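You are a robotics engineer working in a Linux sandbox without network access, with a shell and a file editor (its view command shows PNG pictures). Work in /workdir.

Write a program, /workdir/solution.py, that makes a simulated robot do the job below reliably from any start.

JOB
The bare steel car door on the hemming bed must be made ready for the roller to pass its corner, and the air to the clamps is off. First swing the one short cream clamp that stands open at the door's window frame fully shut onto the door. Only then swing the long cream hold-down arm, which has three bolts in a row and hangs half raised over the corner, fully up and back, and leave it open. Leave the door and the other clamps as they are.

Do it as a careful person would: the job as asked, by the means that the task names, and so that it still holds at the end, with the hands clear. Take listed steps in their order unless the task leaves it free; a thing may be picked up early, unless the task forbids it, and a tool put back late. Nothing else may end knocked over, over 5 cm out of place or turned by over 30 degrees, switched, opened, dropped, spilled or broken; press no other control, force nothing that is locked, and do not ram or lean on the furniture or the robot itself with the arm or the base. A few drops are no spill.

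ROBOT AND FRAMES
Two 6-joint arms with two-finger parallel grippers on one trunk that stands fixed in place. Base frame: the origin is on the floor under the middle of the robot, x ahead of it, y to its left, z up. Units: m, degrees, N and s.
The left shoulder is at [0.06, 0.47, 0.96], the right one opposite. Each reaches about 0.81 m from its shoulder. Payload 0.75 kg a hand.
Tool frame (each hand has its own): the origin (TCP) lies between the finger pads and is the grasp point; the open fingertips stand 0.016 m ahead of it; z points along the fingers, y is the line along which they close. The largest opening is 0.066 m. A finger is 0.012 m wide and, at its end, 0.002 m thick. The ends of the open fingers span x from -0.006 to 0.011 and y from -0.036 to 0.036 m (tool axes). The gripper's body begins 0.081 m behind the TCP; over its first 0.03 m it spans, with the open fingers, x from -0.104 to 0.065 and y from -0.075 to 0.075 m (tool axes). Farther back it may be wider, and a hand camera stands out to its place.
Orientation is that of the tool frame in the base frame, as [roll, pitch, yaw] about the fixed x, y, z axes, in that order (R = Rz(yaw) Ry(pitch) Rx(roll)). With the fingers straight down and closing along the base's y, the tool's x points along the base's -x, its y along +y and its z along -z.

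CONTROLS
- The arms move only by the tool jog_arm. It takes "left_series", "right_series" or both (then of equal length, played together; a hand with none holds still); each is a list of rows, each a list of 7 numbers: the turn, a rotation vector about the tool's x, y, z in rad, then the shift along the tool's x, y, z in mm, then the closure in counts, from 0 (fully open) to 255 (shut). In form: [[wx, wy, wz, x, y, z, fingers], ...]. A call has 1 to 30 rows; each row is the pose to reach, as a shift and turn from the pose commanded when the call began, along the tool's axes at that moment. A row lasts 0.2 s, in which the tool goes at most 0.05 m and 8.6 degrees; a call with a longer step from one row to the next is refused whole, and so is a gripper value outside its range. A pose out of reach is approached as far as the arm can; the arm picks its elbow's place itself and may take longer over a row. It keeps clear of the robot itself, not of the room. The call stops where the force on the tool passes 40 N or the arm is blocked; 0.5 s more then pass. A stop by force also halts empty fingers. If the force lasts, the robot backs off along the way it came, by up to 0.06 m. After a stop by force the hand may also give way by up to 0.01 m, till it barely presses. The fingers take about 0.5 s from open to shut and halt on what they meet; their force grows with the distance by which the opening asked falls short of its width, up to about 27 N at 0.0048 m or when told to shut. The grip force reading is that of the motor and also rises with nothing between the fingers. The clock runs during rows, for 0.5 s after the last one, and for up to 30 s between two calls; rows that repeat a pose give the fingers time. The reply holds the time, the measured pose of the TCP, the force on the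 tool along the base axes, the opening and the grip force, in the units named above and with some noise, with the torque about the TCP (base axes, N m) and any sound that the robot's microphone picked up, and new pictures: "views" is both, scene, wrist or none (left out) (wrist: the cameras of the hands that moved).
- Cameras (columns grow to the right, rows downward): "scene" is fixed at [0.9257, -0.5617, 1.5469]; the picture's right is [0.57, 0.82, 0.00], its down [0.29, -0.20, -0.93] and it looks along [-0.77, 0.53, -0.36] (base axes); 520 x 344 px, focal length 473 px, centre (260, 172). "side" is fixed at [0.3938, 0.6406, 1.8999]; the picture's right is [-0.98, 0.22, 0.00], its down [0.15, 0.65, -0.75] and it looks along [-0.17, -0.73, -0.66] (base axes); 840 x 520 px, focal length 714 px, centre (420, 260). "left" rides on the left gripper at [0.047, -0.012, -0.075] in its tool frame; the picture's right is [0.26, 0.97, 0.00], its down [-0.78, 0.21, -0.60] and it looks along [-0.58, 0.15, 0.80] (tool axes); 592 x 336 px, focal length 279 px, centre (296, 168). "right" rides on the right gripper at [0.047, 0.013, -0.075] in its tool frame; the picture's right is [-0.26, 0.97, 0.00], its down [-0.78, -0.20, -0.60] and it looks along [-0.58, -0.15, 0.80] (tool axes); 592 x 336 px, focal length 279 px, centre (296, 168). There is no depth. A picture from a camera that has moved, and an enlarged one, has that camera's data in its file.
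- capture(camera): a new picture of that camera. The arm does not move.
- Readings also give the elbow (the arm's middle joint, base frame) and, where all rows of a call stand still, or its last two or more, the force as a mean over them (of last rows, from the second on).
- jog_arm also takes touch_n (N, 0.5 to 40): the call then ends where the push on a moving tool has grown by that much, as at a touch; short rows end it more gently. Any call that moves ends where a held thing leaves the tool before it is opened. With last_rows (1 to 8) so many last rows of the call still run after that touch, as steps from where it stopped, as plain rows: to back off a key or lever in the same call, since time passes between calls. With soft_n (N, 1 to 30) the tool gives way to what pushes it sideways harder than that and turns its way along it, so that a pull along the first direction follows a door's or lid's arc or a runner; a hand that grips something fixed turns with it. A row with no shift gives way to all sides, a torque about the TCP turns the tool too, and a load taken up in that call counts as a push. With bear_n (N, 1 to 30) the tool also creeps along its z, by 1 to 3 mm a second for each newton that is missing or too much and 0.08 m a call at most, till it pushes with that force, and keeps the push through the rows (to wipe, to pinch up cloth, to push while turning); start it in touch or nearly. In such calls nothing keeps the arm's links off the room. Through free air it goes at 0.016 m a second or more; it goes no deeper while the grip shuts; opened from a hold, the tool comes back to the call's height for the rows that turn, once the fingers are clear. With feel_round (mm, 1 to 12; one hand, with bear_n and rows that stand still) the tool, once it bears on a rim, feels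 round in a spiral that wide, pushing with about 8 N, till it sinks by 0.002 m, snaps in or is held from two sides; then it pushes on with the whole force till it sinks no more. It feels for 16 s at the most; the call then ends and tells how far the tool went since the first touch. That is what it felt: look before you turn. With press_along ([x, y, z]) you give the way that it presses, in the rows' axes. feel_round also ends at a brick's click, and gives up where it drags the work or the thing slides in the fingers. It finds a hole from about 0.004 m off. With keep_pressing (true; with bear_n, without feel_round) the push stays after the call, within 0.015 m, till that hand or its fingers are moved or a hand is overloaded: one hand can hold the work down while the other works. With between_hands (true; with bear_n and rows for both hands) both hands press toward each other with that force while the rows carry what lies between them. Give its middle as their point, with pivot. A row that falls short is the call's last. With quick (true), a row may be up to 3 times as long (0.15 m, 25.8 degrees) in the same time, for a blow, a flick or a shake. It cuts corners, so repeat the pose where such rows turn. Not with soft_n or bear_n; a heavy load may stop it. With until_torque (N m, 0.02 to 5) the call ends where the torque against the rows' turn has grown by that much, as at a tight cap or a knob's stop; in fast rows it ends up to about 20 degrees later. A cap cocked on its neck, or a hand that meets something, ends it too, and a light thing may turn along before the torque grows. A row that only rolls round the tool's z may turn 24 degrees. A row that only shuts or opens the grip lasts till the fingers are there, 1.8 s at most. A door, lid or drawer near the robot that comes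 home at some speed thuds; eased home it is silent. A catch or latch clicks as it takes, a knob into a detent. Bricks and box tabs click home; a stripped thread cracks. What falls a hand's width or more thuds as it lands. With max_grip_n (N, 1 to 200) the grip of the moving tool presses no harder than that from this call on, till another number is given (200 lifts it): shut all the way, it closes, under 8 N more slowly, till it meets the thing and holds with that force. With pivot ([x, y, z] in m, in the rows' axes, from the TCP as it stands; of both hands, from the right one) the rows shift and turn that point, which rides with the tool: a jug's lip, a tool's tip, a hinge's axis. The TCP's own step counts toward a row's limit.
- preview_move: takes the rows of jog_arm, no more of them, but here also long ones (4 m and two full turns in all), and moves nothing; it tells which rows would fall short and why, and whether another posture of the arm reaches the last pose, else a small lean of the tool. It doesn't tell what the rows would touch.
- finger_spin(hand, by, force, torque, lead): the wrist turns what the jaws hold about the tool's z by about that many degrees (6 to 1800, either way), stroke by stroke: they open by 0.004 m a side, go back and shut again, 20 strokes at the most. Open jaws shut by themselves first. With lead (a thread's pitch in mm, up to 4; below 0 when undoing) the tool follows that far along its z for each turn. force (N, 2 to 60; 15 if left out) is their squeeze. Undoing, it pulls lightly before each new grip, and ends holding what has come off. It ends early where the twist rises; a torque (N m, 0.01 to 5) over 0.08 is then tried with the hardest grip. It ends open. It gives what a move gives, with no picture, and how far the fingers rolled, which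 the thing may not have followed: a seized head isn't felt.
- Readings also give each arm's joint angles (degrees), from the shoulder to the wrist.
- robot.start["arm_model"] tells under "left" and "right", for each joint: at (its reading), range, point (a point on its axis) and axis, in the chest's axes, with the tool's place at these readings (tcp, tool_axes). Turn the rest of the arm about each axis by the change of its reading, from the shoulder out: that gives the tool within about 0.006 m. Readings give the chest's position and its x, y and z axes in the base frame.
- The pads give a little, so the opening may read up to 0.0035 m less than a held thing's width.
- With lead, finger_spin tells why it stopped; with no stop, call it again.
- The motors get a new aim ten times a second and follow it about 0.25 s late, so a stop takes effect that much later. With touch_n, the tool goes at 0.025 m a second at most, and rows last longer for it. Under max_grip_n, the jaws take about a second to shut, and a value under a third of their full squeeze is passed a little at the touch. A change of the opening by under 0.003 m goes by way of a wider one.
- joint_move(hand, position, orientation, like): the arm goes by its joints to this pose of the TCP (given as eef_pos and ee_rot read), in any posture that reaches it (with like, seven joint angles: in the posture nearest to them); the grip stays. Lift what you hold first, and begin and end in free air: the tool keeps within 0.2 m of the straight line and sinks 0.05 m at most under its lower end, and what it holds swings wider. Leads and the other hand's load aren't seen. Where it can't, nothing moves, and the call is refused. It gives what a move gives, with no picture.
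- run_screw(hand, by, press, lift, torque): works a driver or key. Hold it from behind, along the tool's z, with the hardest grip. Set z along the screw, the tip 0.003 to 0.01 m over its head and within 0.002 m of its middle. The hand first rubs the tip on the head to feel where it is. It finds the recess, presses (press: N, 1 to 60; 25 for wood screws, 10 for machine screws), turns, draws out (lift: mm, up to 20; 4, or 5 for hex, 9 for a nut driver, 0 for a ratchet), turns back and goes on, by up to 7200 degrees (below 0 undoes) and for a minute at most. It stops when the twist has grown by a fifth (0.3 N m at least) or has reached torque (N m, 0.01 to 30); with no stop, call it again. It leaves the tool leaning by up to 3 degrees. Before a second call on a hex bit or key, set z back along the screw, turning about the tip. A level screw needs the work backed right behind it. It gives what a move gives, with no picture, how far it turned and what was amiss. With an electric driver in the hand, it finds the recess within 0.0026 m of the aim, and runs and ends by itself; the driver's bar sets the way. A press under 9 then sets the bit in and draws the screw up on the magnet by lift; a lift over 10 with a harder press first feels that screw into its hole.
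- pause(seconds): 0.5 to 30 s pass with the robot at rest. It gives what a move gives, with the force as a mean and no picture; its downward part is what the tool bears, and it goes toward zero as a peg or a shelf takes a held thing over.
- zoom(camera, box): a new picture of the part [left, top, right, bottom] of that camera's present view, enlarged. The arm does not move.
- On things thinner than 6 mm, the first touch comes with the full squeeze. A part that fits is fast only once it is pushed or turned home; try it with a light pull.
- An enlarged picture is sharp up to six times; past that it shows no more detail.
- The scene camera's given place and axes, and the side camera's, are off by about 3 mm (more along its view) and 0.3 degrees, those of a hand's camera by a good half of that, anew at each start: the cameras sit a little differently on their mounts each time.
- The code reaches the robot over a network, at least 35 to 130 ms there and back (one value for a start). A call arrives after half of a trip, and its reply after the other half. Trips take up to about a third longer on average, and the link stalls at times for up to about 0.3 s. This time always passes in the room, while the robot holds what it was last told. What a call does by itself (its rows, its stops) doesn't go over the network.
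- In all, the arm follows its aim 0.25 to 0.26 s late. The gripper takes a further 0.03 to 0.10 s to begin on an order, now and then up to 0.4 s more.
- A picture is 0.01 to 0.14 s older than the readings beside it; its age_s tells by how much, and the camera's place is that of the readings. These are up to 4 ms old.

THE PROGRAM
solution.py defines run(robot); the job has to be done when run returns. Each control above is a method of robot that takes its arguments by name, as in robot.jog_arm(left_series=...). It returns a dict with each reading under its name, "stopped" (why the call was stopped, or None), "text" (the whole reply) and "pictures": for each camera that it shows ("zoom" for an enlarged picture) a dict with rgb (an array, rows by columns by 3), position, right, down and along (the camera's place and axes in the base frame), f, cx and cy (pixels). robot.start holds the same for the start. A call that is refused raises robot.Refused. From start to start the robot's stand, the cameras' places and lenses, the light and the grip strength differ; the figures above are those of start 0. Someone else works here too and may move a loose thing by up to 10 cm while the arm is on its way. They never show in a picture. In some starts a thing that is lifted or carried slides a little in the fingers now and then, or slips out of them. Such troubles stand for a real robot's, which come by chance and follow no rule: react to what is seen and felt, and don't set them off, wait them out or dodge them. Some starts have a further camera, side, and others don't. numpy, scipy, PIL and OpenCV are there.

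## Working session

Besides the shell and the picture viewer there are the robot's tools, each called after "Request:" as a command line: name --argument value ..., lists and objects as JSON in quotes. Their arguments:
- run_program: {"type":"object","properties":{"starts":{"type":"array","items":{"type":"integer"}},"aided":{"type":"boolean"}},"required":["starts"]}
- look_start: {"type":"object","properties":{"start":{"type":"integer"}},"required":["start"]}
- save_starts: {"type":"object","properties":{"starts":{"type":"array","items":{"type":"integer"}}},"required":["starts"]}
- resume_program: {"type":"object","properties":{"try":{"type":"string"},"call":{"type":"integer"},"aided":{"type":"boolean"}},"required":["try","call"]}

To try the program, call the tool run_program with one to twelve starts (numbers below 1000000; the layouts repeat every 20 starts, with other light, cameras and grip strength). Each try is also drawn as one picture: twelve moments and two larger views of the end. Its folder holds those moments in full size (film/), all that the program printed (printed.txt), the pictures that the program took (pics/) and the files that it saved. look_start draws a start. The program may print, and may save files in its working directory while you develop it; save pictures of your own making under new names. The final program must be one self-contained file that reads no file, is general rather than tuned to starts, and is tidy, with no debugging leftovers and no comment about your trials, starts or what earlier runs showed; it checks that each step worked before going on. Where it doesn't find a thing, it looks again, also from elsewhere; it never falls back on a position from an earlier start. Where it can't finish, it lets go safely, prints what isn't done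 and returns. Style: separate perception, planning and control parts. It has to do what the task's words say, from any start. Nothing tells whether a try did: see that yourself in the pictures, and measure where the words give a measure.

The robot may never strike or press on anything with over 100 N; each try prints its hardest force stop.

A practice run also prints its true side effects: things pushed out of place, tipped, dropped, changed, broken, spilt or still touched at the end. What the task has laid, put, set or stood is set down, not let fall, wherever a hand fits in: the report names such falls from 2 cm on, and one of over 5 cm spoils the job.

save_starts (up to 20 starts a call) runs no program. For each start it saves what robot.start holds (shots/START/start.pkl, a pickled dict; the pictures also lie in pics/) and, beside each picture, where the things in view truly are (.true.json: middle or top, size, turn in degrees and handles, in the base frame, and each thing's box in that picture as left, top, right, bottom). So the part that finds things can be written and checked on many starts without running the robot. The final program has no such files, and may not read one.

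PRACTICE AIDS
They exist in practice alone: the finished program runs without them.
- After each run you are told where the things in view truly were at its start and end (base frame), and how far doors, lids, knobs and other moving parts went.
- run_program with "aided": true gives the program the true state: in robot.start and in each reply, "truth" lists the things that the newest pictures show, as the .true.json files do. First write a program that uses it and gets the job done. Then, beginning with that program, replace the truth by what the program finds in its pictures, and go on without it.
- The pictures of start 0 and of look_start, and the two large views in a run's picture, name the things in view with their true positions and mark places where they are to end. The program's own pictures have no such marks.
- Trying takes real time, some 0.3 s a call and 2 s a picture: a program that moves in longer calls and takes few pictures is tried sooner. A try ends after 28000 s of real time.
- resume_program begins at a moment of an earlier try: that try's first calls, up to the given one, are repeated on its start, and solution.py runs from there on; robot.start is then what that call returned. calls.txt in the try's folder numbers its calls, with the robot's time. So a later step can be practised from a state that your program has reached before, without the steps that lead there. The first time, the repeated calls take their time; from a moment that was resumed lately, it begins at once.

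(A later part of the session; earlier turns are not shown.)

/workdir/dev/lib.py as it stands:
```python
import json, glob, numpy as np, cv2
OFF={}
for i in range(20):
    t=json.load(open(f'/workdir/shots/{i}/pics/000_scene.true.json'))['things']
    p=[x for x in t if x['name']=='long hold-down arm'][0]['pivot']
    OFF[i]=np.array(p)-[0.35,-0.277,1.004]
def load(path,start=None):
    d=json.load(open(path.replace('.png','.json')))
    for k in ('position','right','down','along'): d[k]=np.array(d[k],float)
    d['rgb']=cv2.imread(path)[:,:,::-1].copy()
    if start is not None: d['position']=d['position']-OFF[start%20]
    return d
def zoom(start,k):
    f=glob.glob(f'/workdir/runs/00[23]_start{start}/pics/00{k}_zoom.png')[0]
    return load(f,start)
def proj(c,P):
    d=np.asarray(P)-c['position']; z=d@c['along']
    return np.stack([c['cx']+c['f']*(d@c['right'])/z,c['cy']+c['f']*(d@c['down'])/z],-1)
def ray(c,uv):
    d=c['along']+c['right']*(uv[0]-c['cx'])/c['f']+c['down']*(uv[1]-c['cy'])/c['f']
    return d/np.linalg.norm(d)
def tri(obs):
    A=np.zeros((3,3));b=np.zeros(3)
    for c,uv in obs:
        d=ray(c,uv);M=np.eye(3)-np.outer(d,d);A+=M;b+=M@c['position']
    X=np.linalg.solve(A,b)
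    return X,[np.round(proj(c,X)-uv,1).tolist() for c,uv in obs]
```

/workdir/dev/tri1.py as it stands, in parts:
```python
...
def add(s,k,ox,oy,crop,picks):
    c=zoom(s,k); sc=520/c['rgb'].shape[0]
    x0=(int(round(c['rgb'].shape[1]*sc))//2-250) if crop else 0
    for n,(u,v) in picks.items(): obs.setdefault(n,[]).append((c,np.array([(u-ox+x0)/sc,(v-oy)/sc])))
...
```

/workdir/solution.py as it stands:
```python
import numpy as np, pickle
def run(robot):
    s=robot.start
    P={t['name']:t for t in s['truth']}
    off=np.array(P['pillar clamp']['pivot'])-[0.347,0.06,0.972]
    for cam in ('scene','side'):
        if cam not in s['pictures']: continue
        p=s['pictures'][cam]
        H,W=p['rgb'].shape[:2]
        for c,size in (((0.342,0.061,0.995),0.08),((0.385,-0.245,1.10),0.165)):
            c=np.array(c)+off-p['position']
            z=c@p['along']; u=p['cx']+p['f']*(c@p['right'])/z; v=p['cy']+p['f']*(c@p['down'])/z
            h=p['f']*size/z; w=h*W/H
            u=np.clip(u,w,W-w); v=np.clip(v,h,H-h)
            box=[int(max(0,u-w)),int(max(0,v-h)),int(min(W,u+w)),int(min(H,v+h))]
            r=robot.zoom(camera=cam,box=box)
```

View /tmp/a.png

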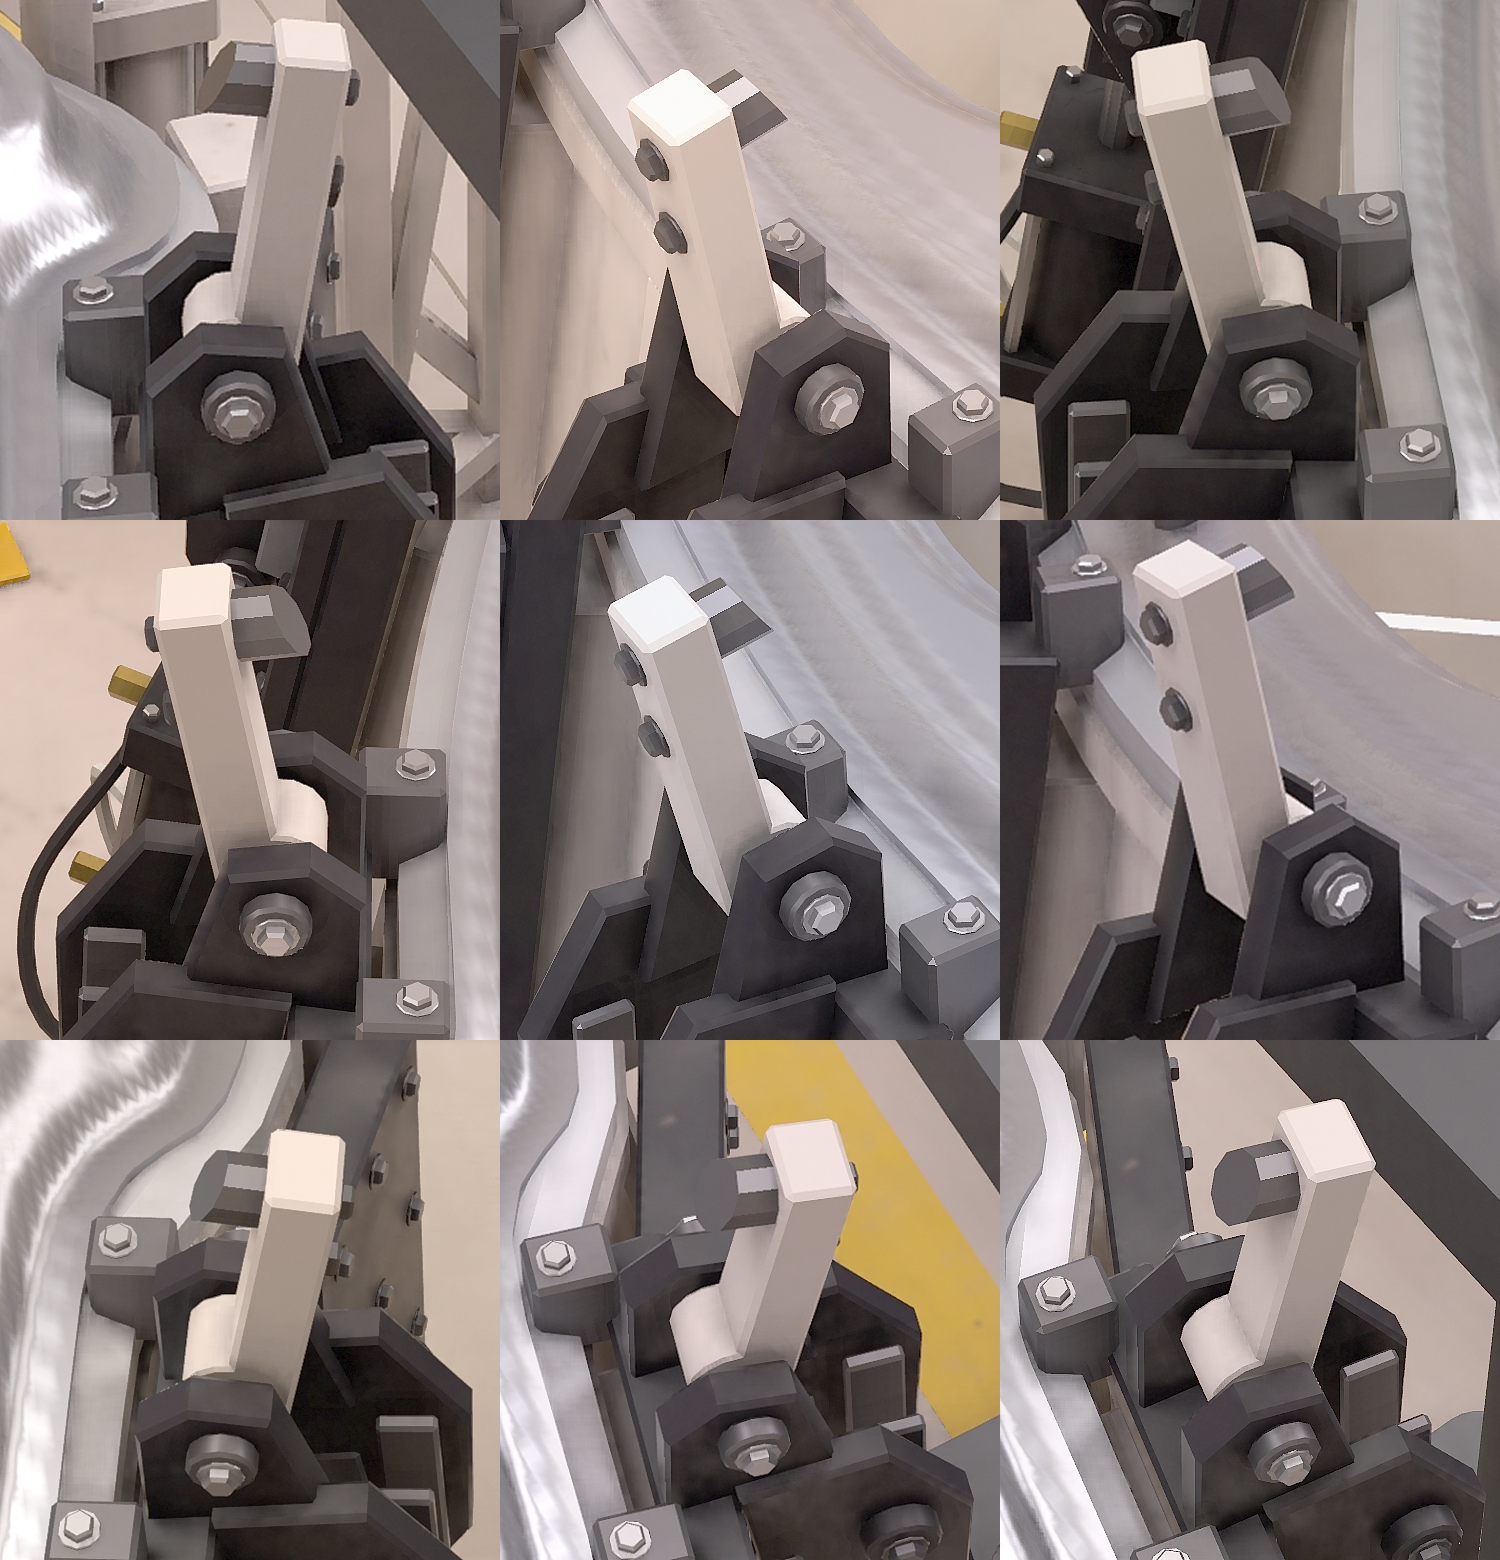

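```bash
cd /workdir/dev; cat > ba.py <<'E'
exec(open('tri1.py').read().split("for n,o in obs.items()")[0])
from scipy.optimize import least_squares
from scipy.spatial.transform import Rotation as Ro
def ba(obs):
    cams=[];idx={}
    for o in obs.values():
        for c,uv in o:
            if id(c) not in idx: idx[id(c)]=len(cams);cams.append(c)
    names=list(obs); X0=np.array([tri(obs[n])[0] for n in names])
    def cam(c,p):
        R=Ro.from_rotvec(p[3:]).as_matrix()
        return dict(c,position=c['position']+p[:3],right=R@c['right'],down=R@c['down'],along=R@c['along'])
    def res(v):
        X=v[:X0.size].reshape(-1,3);P=v[X0.size:].reshape(-1,6)
        cs=[cam(c,p) for c,p in zip(cams,P)]
        r=[(proj(cs[idx[id(c)]],X[i])-uv)/1.5 for i,n in enumerate(names) for c,uv in obs[n]]
        return np.concatenate(r+[(P/[.003,.003,.003,.004,.004,.004]).ravel()])
    s=least_squares(res,np.r_[X0.ravel(),np.zeros(6*len(cams))],loss='soft_l1',x_scale=1e-3)
    print('rms',np.sqrt(np.mean(s.fun**2))*1.5,np.median(np.abs(s.fun))*1.5)
    return dict(zip(names,s.x[:X0.size].reshape(-1,3)))
X=ba(obs)
for n,x in X.items(): print(n,np.round((x-[0.35,-0.277,1.004])*1000,1))
obs={}
add(6,1,0,0,0,dict(TOP=(407,62),PAD=(405,111),PL=(287,331),PR=(514,345),SL=(255,420),SR=(537,438)))
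add(6,3,786,0,0,dict(TOP=(1222,211),PR=(1130,437),SL=(1120,228),SR=(1021,448),B1=(1254,245),B2=(1244,288)))
add(2,1,0,520,0,dict(TOP=(388,569),PAD=(412,620),PL=(293,848),SL=(308,943),SR=(568,920),PR=(512,830)))
add(2,3,786,520,0,dict(TOP=(1155,631),PL=(1281,878),SL=(1397,878),SR=(1277,733),B1=(1129,673),B2=(1148,730)))
add(7,1,0,1040,0,dict(TOP=(407,1142),B1=(420,1191),B2=(415,1252),PR=(288,1355)))
add(7,3,786,1040,0,dict(TOP=(1232,1154),PR=(1213,1425),SL=(1024,1300),SR=(1113,1508),PAD=(1150,1200)))
add(12,1,0,1560,0,dict(TOP=(342,1619),B1=(318,1668),B2=(332,1741),PL=(465,1890),SL=(577,1907)))
add(12,3,786,1560,0,dict(TOP=(1208,1652),B1=(1224,1702),B2=(1217,1758),PR=(1083,1866),SR=(1009,1842)))
add(15,1,0,0,1,dict(TOP=(311,43),PR=(238,418),SL=(93,289),SR=(97,489),RF=(152,393),RA=(200,357),RB=(286,357),RD=(326,470),PAD=(217,78)))
add(3,3,500,0,1,dict(TOP=(680,106),B1=(648,162),B2=(668,235),PL=(843,408),SL=(972,401),SR=(785,233),LF=(889,350),LA=(848,328),LB=(778,365)))
add(11,3,1000,0,1,dict(TOP=(1171,75),PL=(1276,403),SL=(1420,441),SR=(1377,207),LF=(1356,376),LA=(1314,339),LB=(1228,349),LD=(1193,447),LE=(1354,461),PAD=(1271,90)))
add(16,3,0,520,1,dict(TOP=(195,594),PL=(274,938),SL=(417,997),SR=(417,763),LF=(360,917),LA=(314,876),LB=(226,880),LD=(190,975),LE=(358,1015),PAD=(292,620)))
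add(18,3,500,520,1,dict(TOP=(658,612),B1=(627,666),B2=(651,738),PL=(824,915),SL=(964,914),SR=(805,737),LF=(881,860),LA=(838,836),LB=(768,872),LE=(886,970)))
add(17,1,1000,520,1,dict(TOP=(1184,567),B1=(1153,625),B2=(1174,712),PL=(1352,893),SL=(1482,905),LF=(1397,845),LA=(1356,817),LB=(1290,850),LE=(1403,980)))
add(0,3,0,1040,1,dict(TOP=(306,1170),PR=(217,1480),SL=(116,1238),SR=(78,1527),RF=(137,1440),RA=(180,1410),RB=(270,1420),RD=(312,1510),PAD=(205,1185)))
add(5,3,500,1040,1,dict(TOP=(808,1160),PR=(760,1463),SL=(555,1254),SR=(630,1536),RF=(672,1460),RA=(713,1416),RB=(800,1392),RD=(832,1452),PAD=(720,1192)))
add(17,3,1000,1040,1,dict(TOP=(1326,1140),PR=(1295,1469),SL=(1055,1291),RF=(1208,1465),RA=(1242,1415),RB=(1322,1388),RD=(1351,1460),PAD=(1236,1186)))
X=ba(obs)
a=np.array([0.25,0.97,0]);a/=np.linalg.norm(a); f=np.array([0.97,-0.25,0]);f/=np.linalg.norm(f)
for n,x in X.items():
    d=x-[0.347,0.06,0.972]; d=np.array([d@f,d@a,d[2]])*1000; t=np.radians(100)
    print(n,np.round(d,1),'local',np.round([d[0]*np.cos(t)+d[2]*np.sin(t),-d[0]*np.sin(t)+d[2]*np.cos(t)],1))
E
python3 ba.py
```

```text
rms 1.5747172551082407 0.6315168863841079
B1 [ 46.4  47.8 212. ]
B2 [ 34.5  37.1 189.9]
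B3 [ 23.3  26.2 167.9]
T1 [110.4  61.8 261.6]
T2 [107.5  94.7 235. ]
M3 [28.5 17.3 53.8]
PE [ 99.9 145.6 171.9]
PR [103.2  80.5 210.9]
K1 [ 11.2  50.2 114. ]
K2 [ 11.8 -34.6 119.8]
K4 [11.2 14.6 -6.3]
CU [-38.6  60.4  18.1]
PV [37.2  0.3  1.4]
M4 [ 34.7 -34.4 106.8]
K3 [  5.8 -45.1 113.3]
K5 [ 15.8 -25.   -9.2]
LK [-41.1  -1.2   0.5]
BL1 [ 78.8  40.  217. ]
BL2 [ 48.4   6.  158.9]
BL3 [ 56.3  44.5 223.2]
BL4 [ 28.8  15.  160.8]
rms 1.6306323468378472 0.5688947731778171
TOP [-26.3   1.5  99.5] local [102.6   8.6]
PAD [ 2.7  1.5 90.8] local [ 88.9 -18.4]
PL [ -0.3 -41.2  -0.4] local [-0.4  0.4]
PR [ 0.4 44.3  0. ] local [-0.1 -0.4]
SL [ 43.5 -49.7 -15. ] local [-22.3 -40.2]
SR [ 43.4  52.2 -14.8] local [-22.1 -40.2]
B1 [-37.7   1.8  83.8] local [89.  22.6]
B2 [-32.2   1.9  53.8] local [58.5 22.4]
RF [25.7 36.6  6.1] local [  1.6 -26.4]
RA [11.7 29.8 13.6] local [ 11.3 -13.8]
RB [-15.1  29.4  10.1] local [12.6 13.1]
RD [-25.8  32.2 -31.6] local [-26.6  30.9]
LF [ 25.3 -31.6   1.9] local [ -2.5 -25.3]
LA [ 11.5 -30.1  16.7] local [ 14.4 -14.3]
LB [-14.4 -32.5  16.7] local [18.9 11.3]
LD [-26.  -37.8 -21.1] local [-16.3  29.2]
LE [ 26.  -29.6 -45.1] local [-48.9 -17.8]
```

```bash
cd /workdir/dev; cat > geo.py <<'E'
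import numpy as np, cv2
from scipy.spatial.transform import Rotation as Ro
def unit(v): v=np.asarray(v,float); return v/np.linalg.norm(v)
class Solid:
    def __init__(s,outline,sweep,rnd=False,name=''):
        a=np.asarray(outline,float); b=a+sweep; n=len(a); s.v=np.vstack([a,b]); s.rnd=rnd; s.name=name
        mid=s.v.mean(0); nx=np.roll(a,-1,0)
        cap=unit(np.cross(a-a.mean(0),nx-a.mean(0)).sum(0))
        N=np.vstack([np.cross(nx-a,sweep),cap,cap]); N/=np.linalg.norm(N,axis=1)[:,None]
        Q=np.vstack([a,a.mean(0),b.mean(0)])
        N*=np.sign(((Q-mid)*N).sum(1))[:,None]
        s.N=N; s.d=(N*Q).sum(1)
        i=np.arange(n); j=(i+1)%n
        s.e=np.vstack([np.c_[i,j,i,i*0+n],np.c_[i+n,j+n,i,i*0+n+1],np.c_[j,j+n,i,j]]); s.n=n
def cyl(a,b,r,n=10,name=''):
    a=np.asarray(a,float);b=np.asarray(b,float); w=unit(b-a)
    u=unit(np.cross(w,[0.3,0.5,0.81])); v=np.cross(w,u); t=np.arange(n)*2*np.pi/n
    return Solid(a+r*(np.outer(np.cos(t),u)+np.outer(np.sin(t),v)),b-a,True,name)
def samples(solids,C,step):
    """returns (solid idx, v0, v1, t, sil)"""
    out=[]
    for k,s in enumerate(solids):
        front=s.N@C>s.d
        for m,(i,j,f,g) in enumerate(s.e):
            if not(front[f] or front[g]): continue
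            sil=front[f]!=front[g]
            if s.rnd and not sil: continue
            L=np.linalg.norm(s.v[i]-s.v[j]); n=max(1,int(L/step))
            for t in (np.arange(n)+.5)/n: out.append((k,i,j,t,sil))
    S=np.array(out); P,T=points(solids,S)
    hid=np.zeros(len(P),bool); D=P-C; L=np.linalg.norm(D,axis=1); D/=L[:,None]
    for s in solids:
        den=D@s.N.T; num=(s.d-0.0002)-s.N@C
        with np.errstate(divide='ignore'): t=num/den
        tin=np.where(den<0,t,-np.inf).max(1); tout=np.where(den>0,t,np.inf).min(1)
        hid|=(tin<tout)&(tin<L-0.0005)
    return S[~hid]
def points(solids,S):
    base=np.cumsum([0]+[len(s.v) for s in solids]); V=np.vstack([s.v for s in solids])
    k=S[:,0].astype(int); A=V[base[k]+S[:,1].astype(int)]; B=V[base[k]+S[:,2].astype(int)]
    return A+(B-A)*S[:,3:4],(B-A)/np.linalg.norm(B-A,axis=1)[:,None]
def prep(rgb,blur=0.8):
    return cv2.GaussianBlur(np.log(rgb.astype(np.float32)+25),(0,0),blur)
def search(img,uv,nrm,R):
    o=np.arange(-R-1,R+1.01,0.5); tan=nrm[:,::-1]*[1,-1]
    acc=0
    for a in(-1.5,0,1.5):
        q=(uv[:,None]+nrm[:,None]*o[None,:,None]+a*tan[:,None]).astype(np.float32)
        acc=acc+cv2.remap(img,q[...,0]-.5,q[...,1]-.5,cv2.INTER_LINEAR,borderMode=cv2.BORDER_REPLICATE)/3
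    g=np.linalg.norm(acc[:,2:]-acc[:,:-2],axis=2); o=o[1:-1]
    pk=(g[:,1:-1]>=g[:,2:])&(g[:,1:-1]>g[:,:-2]); gs=g[:,1:-1]; oo=o[1:-1]
    sc=pk*gs/(gs+0.08)*np.exp(-.5*(oo/(0.7*R))**2)
    b=sc.argmax(1); i=np.arange(len(b)); l,c,r=g[i,b],g[i,b+1],g[i,b+2]
    sub=0.5*(l-r)/np.minimum(l-2*c+r,-1e-6)*0.5
    H,W=img.shape[:2]; ins=(uv[:,0]>2)&(uv[:,0]<W-2)&(uv[:,1]>2)&(uv[:,1]<H-2)
    return oo[b]+np.clip(sub,-.3,.3),c/(c+0.08)*(sc.max(1)>0)*ins
E
cat > fit.py <<'E'
import sys,pickle
from lib import *; from geo import *
from scipy.optimize import least_squares
def rot(ax,deg): return Ro.from_rotvec(unit(ax)*np.radians(deg)).as_matrix()
def tf(s,R,t):
    s.v=s.v@R.T+t; s.N=s.N@R.T; s.d=s.d+s.N@t; return s
ARM=dict(kx0=3,kx1=19,k1y=50,k1z=114,k2y=-34.6,k2z=120,k3y=-45,k3z=112,k5y=-24,k5z=-9,k4y=15,k4z=-8,
 ox=46.4+22,oy=47.8-5,oz=212-8,ra=0,rb=0,rc=0,th=16,
 t1u=0,t1v=0,t2u=0,t2v=0,m3u=0,m3v=0,m4u=0,m4v=0,
 bu0=-68,bu1=13,bv0=-11,bv1=11,bh=24,bs=27.2,bu=0,bv=0,br=9,bb=8,
 pu=0,pv=0,pn=0,qu=0,qv=0,qn=0,pr=11,
 lx=-38,lr=11, cx0=-45,cx1=-32,cy0=48,cy1=73,cz0=6,cz1=30,
 px0=20,px1=33,py0=-20,py1=30,pz=17,pbr=10,pbx=38, sx0=-30,sx1=-15,sy0=-5,sy1=48,sz=10)
T1,T2,M3,M4=map(np.array,([110.4,61.8,261.6],[107.5,94.7,235],[28.5,17.3,53.8],[34.7,-34.4,106.8]))
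n0=unit(np.cross(T1-M3,T2-M4)); n0*=-np.sign(n0[0]); u0=np.array([46.4-23.3,47.8-26.2,212-167.9]); u0=unit(u0-n0*(u0@n0)); v0=np.cross(n0,u0)
F0=np.c_[u0,v0,n0]; B1=np.array([46.4,47.8,212.]); mid=(T1+T2+M3+M4)/4
o=B1-n0*((B1-mid)@n0-8); ARM['ox'],ARM['oy'],ARM['oz']=o
for k,X in(('t1',T1),('t2',T2),('m3',M3),('m4',M4),('p',[103.2,80.5,210.9]),('q',[99.9,145.6,171.9])):
    l=(np.array(X)-o)@F0; ARM[k+'u'],ARM[k+'v']=l[:2]
    if k in 'pq': ARM[k+'n']=l[2]
def box(x,y,z,name=''): return Solid([[x[0],y[0],z[0]],[x[1],y[0],z[0]],[x[1],y[1],z[0]],[x[0],y[1],z[0]]],np.array([0,0,z[1]-z[0]]),name=name)
def arm(p,ang=56):
    p={k:v/1000 for k,v in p.items()}; g=type('o',(),p)
    F=F0@Ro.from_rotvec(np.array([g.ra,g.rb,g.rc])*10).as_matrix(); o=np.array([g.ox,g.oy,g.oz])
    loc=[Solid([[g.t1u,g.t1v,0],[g.t2u,g.t2v,0],[g.m3u,g.m3v,0],[g.m4u,g.m4v,0]],np.array([0,0,-g.th]),name='main'),
      box((g.bu0,g.bu1),(g.bv0,g.bv1),(0,g.bh),'block')]
    loc+=[cyl([g.bu-i*g.bs,g.bv,g.bh],[g.bu-i*g.bs,g.bv,g.bh+g.bb],g.br) for i in range(3)]
    loc+=[cyl([g.pu,g.pv,g.pn],[g.qu,g.qv,g.qn],g.pr)]
    S=[tf(s,F,o) for s in loc]
    S+=[Solid([[g.kx0,p[f'k{i}y'],p[f'k{i}z']] for i in(1,2,3,5,4)],np.array([g.kx1-g.kx0,0,0]))]
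    S=[tf(s,rot([1,0,0],ang-56),np.zeros(3)) for s in S]
    S+=[cyl([g.kx0,0,0],[g.lx,0,0],g.lr),box((g.cx0,g.cx1),(g.cy0,g.cy1),(g.cz0,g.cz1)),box((g.px0,g.px1),(g.py0,g.py1),(-0.07,g.pz)),cyl([g.px1,0,0],[g.pbx,0,0],g.pbr),box((g.sx0,g.sx1),(g.sy0,g.sy1),(-0.05,g.sz))]
    return [tf(s,np.eye(3),np.array([0.35,-0.277,1.004])) for s in S]
CL=dict(y0=1.5,w=10,a0=-10,a1=102.6,n0=0,n1=18,pa=89,pr=9,pl=-18,b1=89,b2=58.5,br=6,bh=4,hr=12,hw=10.5,
 ci=15,co=28,fx=25.5,fz=2,ax=11.5,az=16.5,bx=-14.5,bz=16.5,dx=-27,dz=-30,sr=10,so=37,tr=5.5,to=43,
 sx=43.4,sy=51,sz=-19,sa=9,sb=9,sc=9,sd=9,ur=5.5,uh=3,sl=-40)
def clamp(p,ang=100):
    p={k:v/1000 for k,v in p.items()}; g=type('o',(),p)
    S=[box((g.a0,g.a1),(-g.w,g.w),(g.n0,g.n1)),cyl([g.pa,0,g.n0],[g.pa,0,g.pl],g.pr)]+[cyl([b,0,g.n1],[b,0,g.n1+g.bh],g.br) for b in(g.b1,g.b2)]
    S+=[cyl([0,-g.hw,0],[0,g.hw,0],g.hr,14)]
    S=[tf(s,rot([0,-1,0],ang),np.zeros(3)) for s in S]
    for s in(-1,1):
        S+=[Solid([[x,s*g.ci,z] for x,z in((g.fx,-.04),(g.fx,g.fz),(g.ax,g.az),(g.bx,g.bz),(g.dx,-0.04))],np.array([0,s*(g.co-g.ci),0])),
          cyl([0,s*g.co,0],[0,s*g.so,0],g.sr),cyl([0,s*g.so,0],[0,s*g.to,0],g.tr),
          box((g.sx-g.sa,g.sx+g.sb),(s*(g.sy-g.sc),s*(g.sy+g.sd)),(-0.04,g.sz)),cyl([g.sx,s*g.sy,g.sz],[g.sx,s*g.sy,g.sz+g.uh],g.ur)]
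    R=rot([0,0,1],-14.45+p.get('yaw',0)*1000)
    return [tf(s,R,np.array([0.347,0.06,0.972])+R@[0,g.y0,0]) for s in S]
CL['yaw']=0; CL['dx']=-30
def cam(c,p):
    R=Ro.from_rotvec(p[3:]).as_matrix()
    return dict(c,position=c['position']+p[:3],right=R@c['right'],down=R@c['down'],along=R@c['along'])
def normals(c,P,T):
    uv=proj(c,P); t=proj(c,P+T*1e-4)-uv; t/=np.linalg.norm(t,axis=1)[:,None]+1e-12
    return uv,t[:,::-1]*[1,-1]
def draw(c,solids,col=(0,255,0),im=None):
    im=c['rgb'][:,:,::-1].copy() if im is None else im
    P,T=points(solids,samples(solids,c['position'],0.002))
    for u,v in proj(c,P):
        if 0<=u<im.shape[1] and 0<=v<im.shape[0]: im[int(v),int(u)]=col; im[int(v),max(0,int(u)-1)]=col
    return im
def run(build,par,ks,tag):
    cams=[zoom(s,k) for s in(0,2,3,5,6,7,11,12,15,16,17,18) for k in ks]
    imgs=[prep(c['rgb'],1.0) for c in cams]; keys=list(par); x0=np.array([par[k] for k in keys],float); x=x0.copy()
    CP=np.zeros((len(cams),6)); sol=build(par)
    for i,(c,img) in enumerate(zip(cams,imgs)):
        P,T=points(sol,samples(sol,c['position'],0.003)); uv,n=normals(c,P,T)
        gx,gy=cv2.Sobel(cv2.GaussianBlur(img.mean(2),(0,0),1.5),-1,1,0),cv2.Sobel(cv2.GaussianBlur(img.mean(2),(0,0),1.5),-1,0,1)
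        best=(-1,)
        for du in range(-30,31,2):
            for dv in range(-30,31,2):
                q=np.clip((uv+[du,dv]).astype(int),0,[img.shape[1]-1,img.shape[0]-1]); g=np.abs(gx[q[:,1],q[:,0]]*n[:,0]+gy[q[:,1],q[:,0]]*n[:,1])
                s=(g/(g+.3)).mean()
                if s>best[0]: best=(s,du,dv)
        CP[i,3:]=(-best[1]*c['down']+best[2]*c['right'])/c['f']
    for R in(7,7,6,6,5,5,4,4,3,3,3):
        sol=build(dict(zip(keys,x))); sols=[build(dict(zip(keys,x+0.05*np.eye(len(x))[j]))) for j in range(len(x))]
        n=len(x)+CP.size; H=np.zeros((n,n)); b=np.zeros(n); errs=[]
        for i,(c0,img) in enumerate(zip(cams,imgs)):
            c=cam(c0,CP[i]); S=samples(sol,c['position'],0.003); P,T=points(sol,S); uv,nr=normals(c,P,T)
            d,w=search(img,uv,nr,R); w=w*np.where(S[:,4],1,.3)/(1+(d/(R*.35))**2)
            J=[((proj(c,points(s,S)[0])-uv)*nr).sum(1)/.05 for s in sols]+[((proj(cam(c0,CP[i]+1e-5*np.eye(6)[j]),P)-uv)*nr).sum(1)/1e-5 for j in range(6)]
            J=np.array(J).T; ix=np.r_[np.arange(len(x)),len(x)+6*i+np.arange(6)]
            H[np.ix_(ix,ix)]+=J.T@(J*w[:,None])/9; b[ix]+=J.T@(w*d)/9; errs.append(np.median(np.abs(d)))
        pr=np.r_[np.full(len(x),1/4.**2),np.tile(1/np.array([.003,.003,.003,.004,.004,.004])**2,len(cams))]
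        dx=np.linalg.solve(H+np.diag(pr),b-pr*np.r_[x-x0,CP.ravel()])
        x+=dx[:len(x)]; CP+=dx[len(x):].reshape(-1,6)
    print(np.round(errs,1)); par=dict(zip(keys,np.round(x,1).tolist())); print(par)
    print('cam sd',CP.std(0))
    pickle.dump((par,CP),open(tag+'.pkl','wb')); sol=build(par); ims=[]
    for i in (8,9,3,5,10,11,16,13):
        a=draw(cam(cams[i],CP[i]),sol)
        if a.shape[0]!=520: a=cv2.resize(a,None,fx=520/344,fy=520/344,interpolation=cv2.INTER_CUBIC)[:520]
        m=a.shape[1]//2; ims.append(a[:,m-200:m+200])
    cv2.imwrite(f'/tmp/{tag}.png',np.vstack([np.hstack(ims[:4]),np.hstack(ims[4:])]))
if __name__=='__main__':
    run(arm,ARM,(2,4),'arm'); run(clamp,CL,(1,3),'clamp')
E
time python3 fit.py
```

```text
[0.4 0.5 0.4 0.5 0.5 0.5 0.3 0.5 0.7 0.4 0.4 0.6 0.4 0.6 0.7 0.5 0.4 0.6
 0.4 0.5 0.5 0.6 0.6 0.5]
{'kx0': 1.6, 'kx1': 17.4, 'k1y': 51.3, 'k1z': 115.2, 'k2y': -33.4, 'k2z': 120.5, 'k3y': -42.0, 'k3z': 107.0, 'k5y': -25.9, 'k5z': -4.3, 'k4y': 21.1, 'k4z': -5.2, 'ox': 73.4, 'oy': 43.5, 'oz': 203.4, 'ra': -1.4, 'rb': 2.1, 'rc': 2.8, 'th': 17.4, 't1u': 71.5, 't1v': -10.8, 't2u': 61.0, 't2v': 30.2, 'm3u': -148.8, 'm3v': 49.7, 'm4u': -127.4, 'm4v': -26.5, 'bu0': -63.2, 'bu1': 11.4, 'bv0': -9.4, 'bv1': 16.2, 'bh': 27.6, 'bs': 26.8, 'bu': -2.5, 'bv': -0.4, 'br': 11.5, 'bb': 3.6, 'pu': 34.3, 'pv': 30.9, 'pn': -15.1, 'qu': 27.2, 'qv': 104.3, 'qn': -13.8, 'pr': 11.6, 'lx': -43.0, 'lr': 11.7, 'cx0': -48.1, 'cx1': -32.9, 'cy0': 45.2, 'cy1': 75.7, 'cz0': 2.0, 'cz1': 32.0, 'px0': 19.9, 'px1': 31.5, 'py0': -25.6, 'py1': 32.3, 'pz': 16.2, 'pbr': 11.9, 'pbx': 35.9, 'sx0': -32.4, 'sx1': -16.2, 'sy0': -5.7, 'sy1': 50.9, 'sz': 10.2}
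cam sd [0.00157823 0.00131507 0.00109932 0.00169293 0.00221951 0.00174611]
[1.  0.9 1.  0.9 0.8 1.1 1.1 1.1 0.7 1.  0.9 0.9 1.1 0.9 0.9 1.3 1.  0.9
 1.  0.9 0.9 0.9 0.9 0.9]
{'y0': 0.7, 'w': 11.4, 'a0': -11.2, 'a1': 103.8, 'n0': -1.0, 'n1': 19.0, 'pa': 89.9, 'pr': 9.5, 'pl': -17.2, 'b1': 89.4, 'b2': 59.2, 'br': 5.4, 'bh': 3.1, 'hr': 14.5, 'hw': 11.3, 'ci': 15.3, 'co': 29.8, 'fx': 25.4, 'fz': 3.9, 'ax': 10.5, 'az': 17.0, 'bx': -14.7, 'bz': 13.8, 'dx': -29.7, 'dz': -30.0, 'sr': 10.2, 'so': 37.8, 'tr': 5.9, 'to': 41.9, 'sx': 43.7, 'sy': 51.0, 'sz': -18.0, 'sa': 7.4, 'sb': 8.6, 'sc': 9.5, 'sd': 9.0, 'ur': 5.2, 'uh': 1.6, 'sl': -40.0, 'yaw': -0.1}
cam sd [0.00099789 0.00108657 0.0009362  0.00199566 0.00215059 0.00182836]
real	0m19.381s
user	0m29.740s
sys	0m0.296s
```

View /tmp/arm.png

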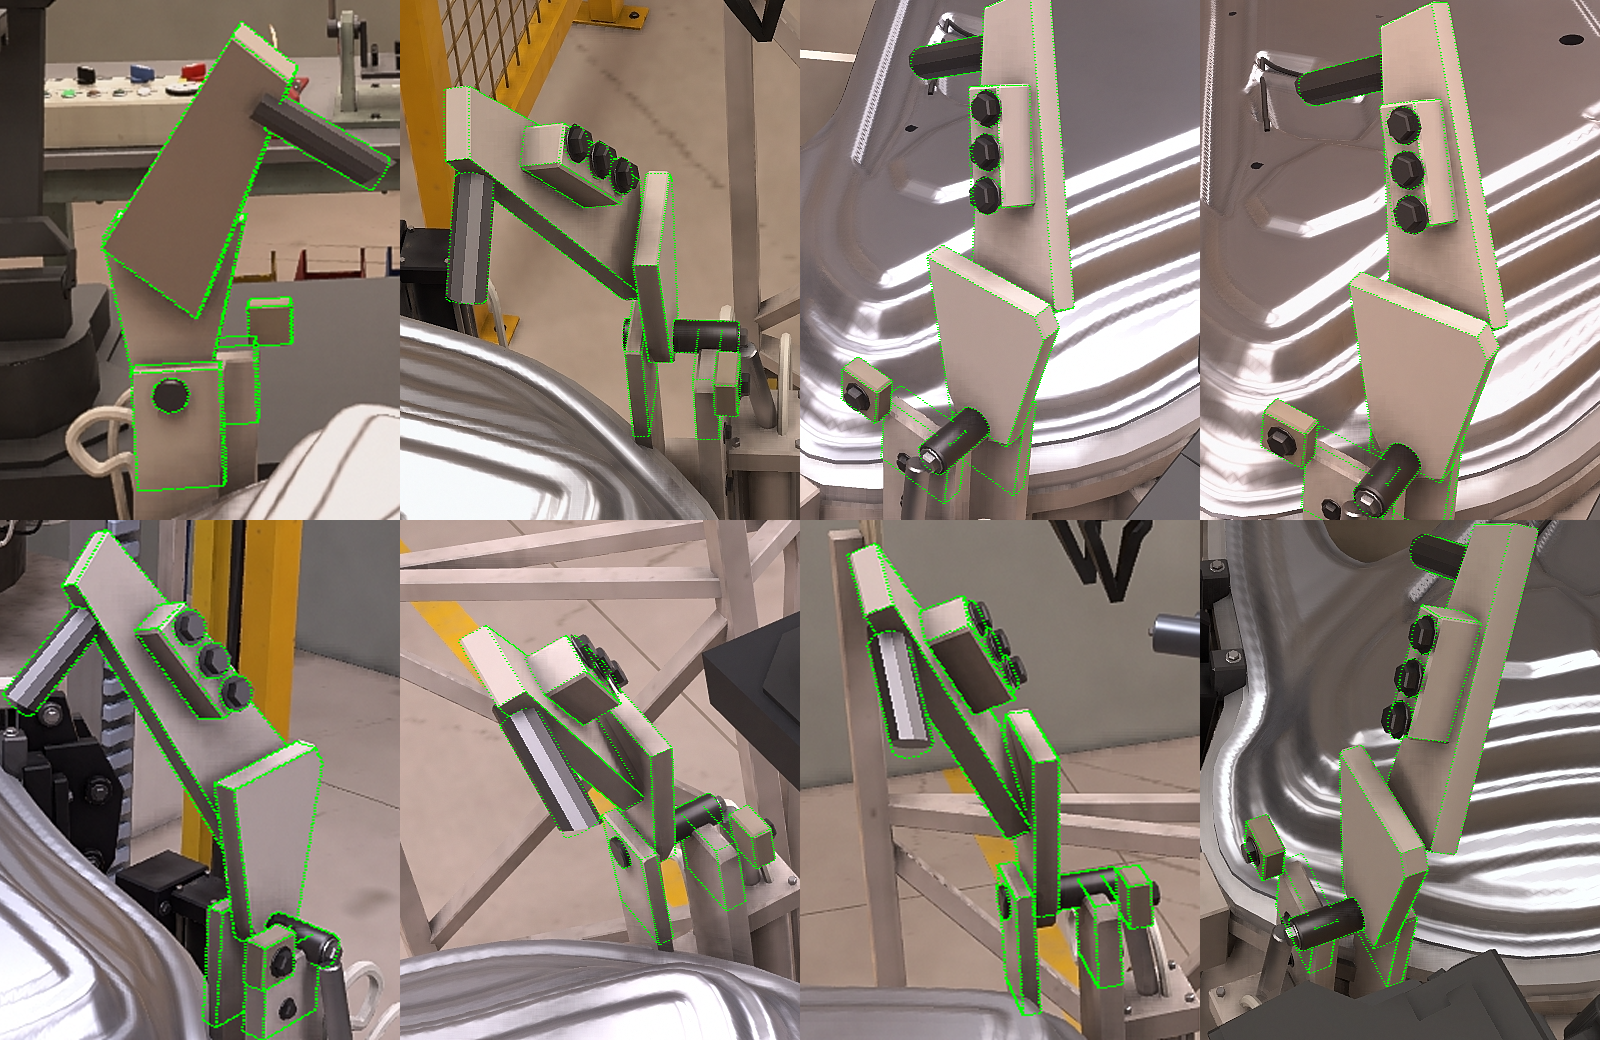

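View /tmp/clamp.png

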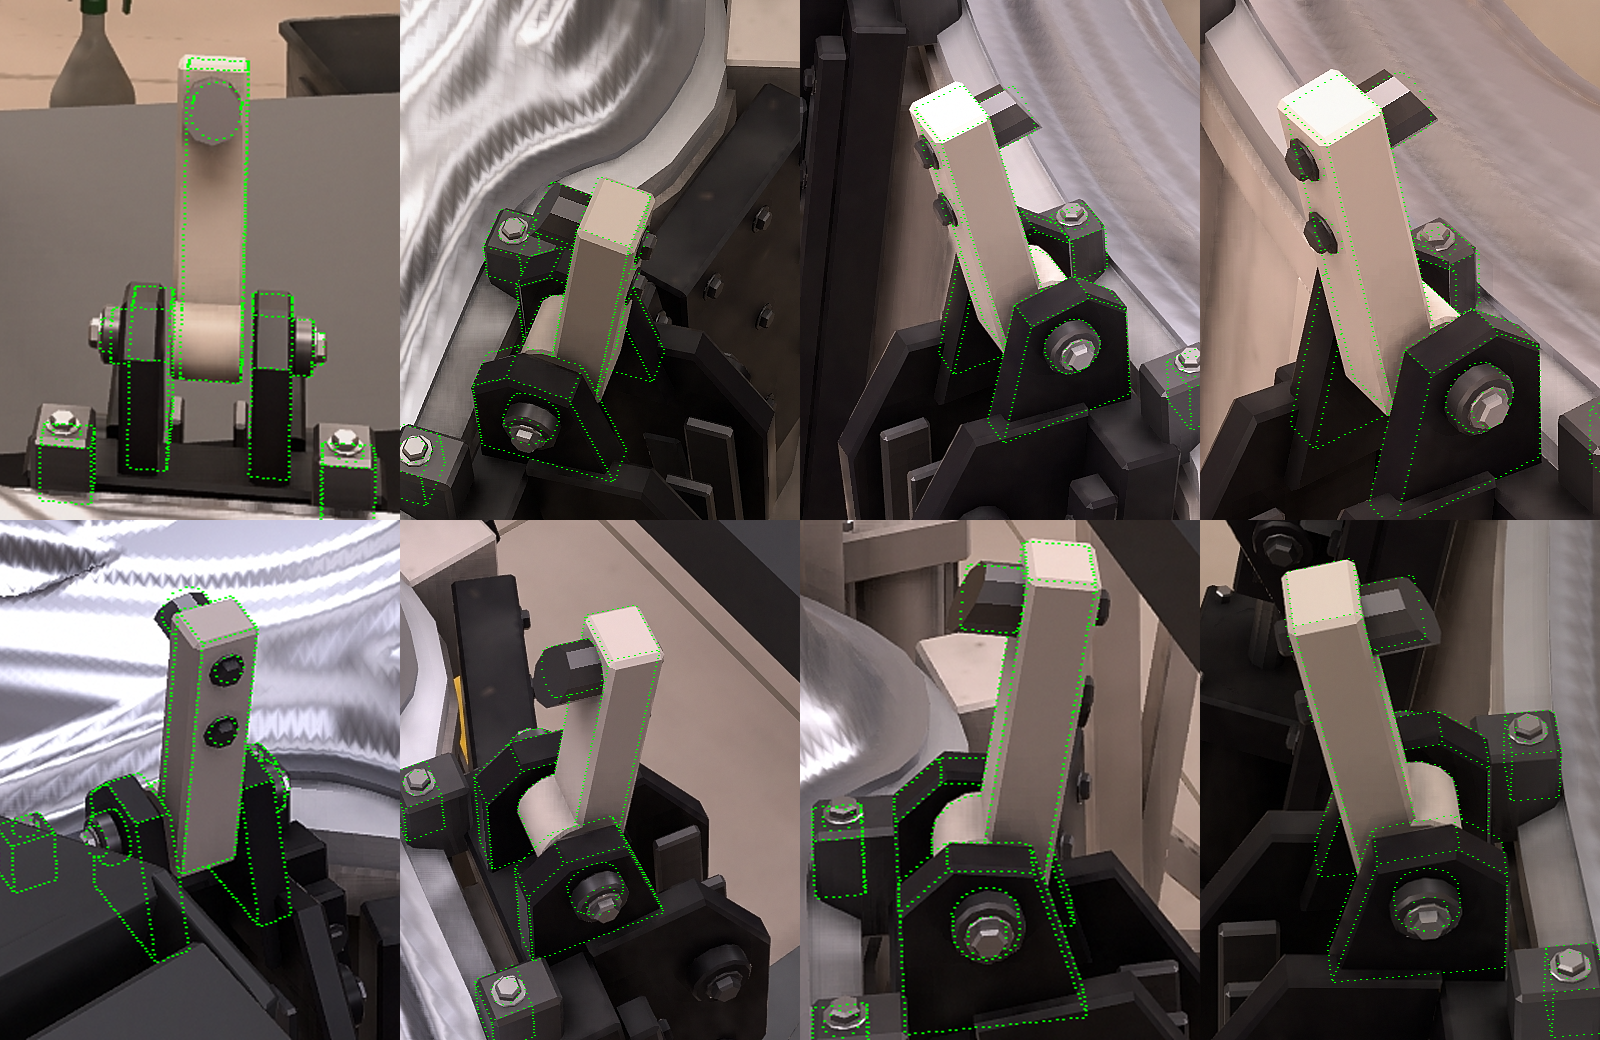

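```bash
cd /workdir; cat > dev/ctl.py <<'E'
import numpy as np, pickle
from scipy.spatial.transform import Rotation as Ro
np.set_printoptions(precision=1,suppress=True,linewidth=200)
def unit(v): v=np.asarray(v,float); return v/np.linalg.norm(v)
def pose(R=np.eye(3),p=(0,0,0)):
    T=np.eye(4);T[:3,:3]=R;T[:3,3]=p;return T
def turn(ax,deg): return pose(Ro.from_rotvec(unit(ax)*np.radians(deg)).as_matrix())
def shift(*p): return pose(p=np.ravel(p))
inv=np.linalg.inv
def rv(T): return Ro.from_matrix(T[:3,:3]).as_rotvec()
def line(A,B,mm=30,deg=6):
    w=rv(inv(A)@B); n=int(max(1,np.ceil(np.linalg.norm(B[:3,3]-A[:3,3])*1000/mm),np.ceil(np.degrees(np.linalg.norm(w))/deg)))
    return [pose(A[:3,:3]@Ro.from_rotvec(w*t).as_matrix(),A[:3,3]*(1-t)+B[:3,3]*t) for t in np.arange(1,n+1)/n]
class Hand:
    def __init__(s,robot,name):
        s.robot=robot;s.n=name;s.r=robot.start;s.cmd=s.read();s.grip=0;s.calls=0
    def read(s): return pose(Ro.from_euler('xyz',s.r[s.n+'_ee_rot'],degrees=True).as_matrix(),s.r[s.n+'_eef_pos'])
    def go(s,path,tag='',**k):
        for i in range(0,len(path),30):
            part=path[i:i+30]; rows=[]
            for T in part:
                D=inv(s.cmd)@T; rows.append([*map(float,rv(D)),*map(float,D[:3,3]*1000),s.grip])
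            s.r=s.robot.jog_arm(**{s.n+'_series':rows},**k)
            s.cmd=part[-1]
            M=s.read()
            tr={t['name'][:4]:t['now'] for t in s.r.get('truth',[]) if t['name'][:4] in('pill','long')}
            print(tag,'t%.1f'%s.r['time'],'at',M[:3,3]*1000,'err',(M[:3,3]-s.cmd[:3,3])*1000,np.degrees(rv(M@inv(s.cmd))),'F',np.array(s.r[s.n+'_contact_force']),'w',s.r[s.n+'_grip_width'],tr,s.r['stopped'] or '', [l for l in s.r['text'].split('\n') if not l.startswith(('left_','right_','time','chest','truth'))][:3])
            if s.r['stopped']: s.cmd=M; return False
        return True
    def to(s,T,tag='',mm=30,deg=6,**k): return s.go(line(s.cmd,T,mm,deg),tag,**k)
def pitched(phi):
    c,s=np.cos(np.radians(phi)),np.sin(np.radians(phi))
    return np.array([[-s,0,c],[0,1,0],[-c,0,-s]])
E
cat dev/ctl.py > solution.py; cat >> solution.py <<'E'
def run(robot):
    P={t['name']:t for t in robot.start['truth']}
    C=shift(P['pillar clamp']['pivot'])@turn([0,0,1],-14.5)
    A=shift(P['long hold-down arm']['pivot'])
    L,R=Hand(robot,'left'),Hand(robot,'right')
    log=[]
    def snap(h,tag):
        r=robot.capture(camera=h.n); log.append((tag,h.n,h.read(),h.r[h.n+'_joint angles'],r['pictures'][h.n])); print(tag,h.r[h.n+'_joint angles'])
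    look=C@pose(pitched(65),(-0.105,0,0.085))
    L.to(shift(0,0,0.08)@look,'over'); snap(L,'over')
    L.to(look,'look'); snap(L,'look')
    def tip(a,phi,r=0.074,n=0.021):
        p=turn([0,-1,0],a)@[r,0,n,1]
        return C@pose(pitched(phi),p[:3])@shift(-0.0025,0,-0.016)
    L.to(tip(100,55,n=0.055),'pre'); snap(L,'pre')
    L.grip=255; L.go([L.cmd]*3,'shut'); snap(L,'shutf')
    L.to(tip(100,55),'touch',mm=5,views='scene')
    a=100
    while a>-12:
        ok=L.go([tip(b,55+(100-b)*0.15) for b in np.arange(a-2.5,a-14.1,-2.5)],f'a{a-12.5}',views='scene'); a-=12.5
        if not ok: break
    snap(L,'end')
    L.to(shift(0,0,0.06)@L.cmd,'up',mm=10,views='scene'); L.grip=0
    L.to(C@pose(pitched(75),(-0.04,0,0.10)),'check'); snap(L,'check')
    L.to(shift(0,0.25,0.08)@L.cmd,'away')
    u,v,n=F=np.array(FRAME).T
    o=np.array([73.4,43.5,203.4])/1000
    G=A@pose(np.c_[-u,v,-n],o+u*-0.02+v*0.0034+n*0.024)
    if np.linalg.det(G[:3,:3])<0: G[:3,1]*=-1
    R.to(A@pose(pitched(65),(-0.16,-0.1,0.23)),'r0');snap(R,'r0')
    R.to(A@pose(pitched(60),(-0.14,0.02,0.21)),'r1');snap(R,'r1')
    R.to(G@shift(0,0,-0.09),'r2');snap(R,'r2')
    R.to(G@shift(0,0,-0.04),'r3',mm=10);snap(R,'r3')
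    pickle.dump(log,open('log.pkl','wb'))
E
cd dev; python3 -c "
from fit import *
p,_=pickle.load(open('arm.pkl','rb'))
F=F0@Ro.from_rotvec(np.array([p['ra'],p['rb'],p['rc']])/100).as_matrix()
print('FRAME=',F.tolist())" | tee -a ../solution.py
```

```text
FRAME= [[0.39840187269210764, 0.038951496439539886, -0.916383505286156], [0.4293674342337239, 0.8749459901263646, 0.22385960060123408], [0.8105057398038403, -0.4826513185384619, 0.3318556168849847]]
```

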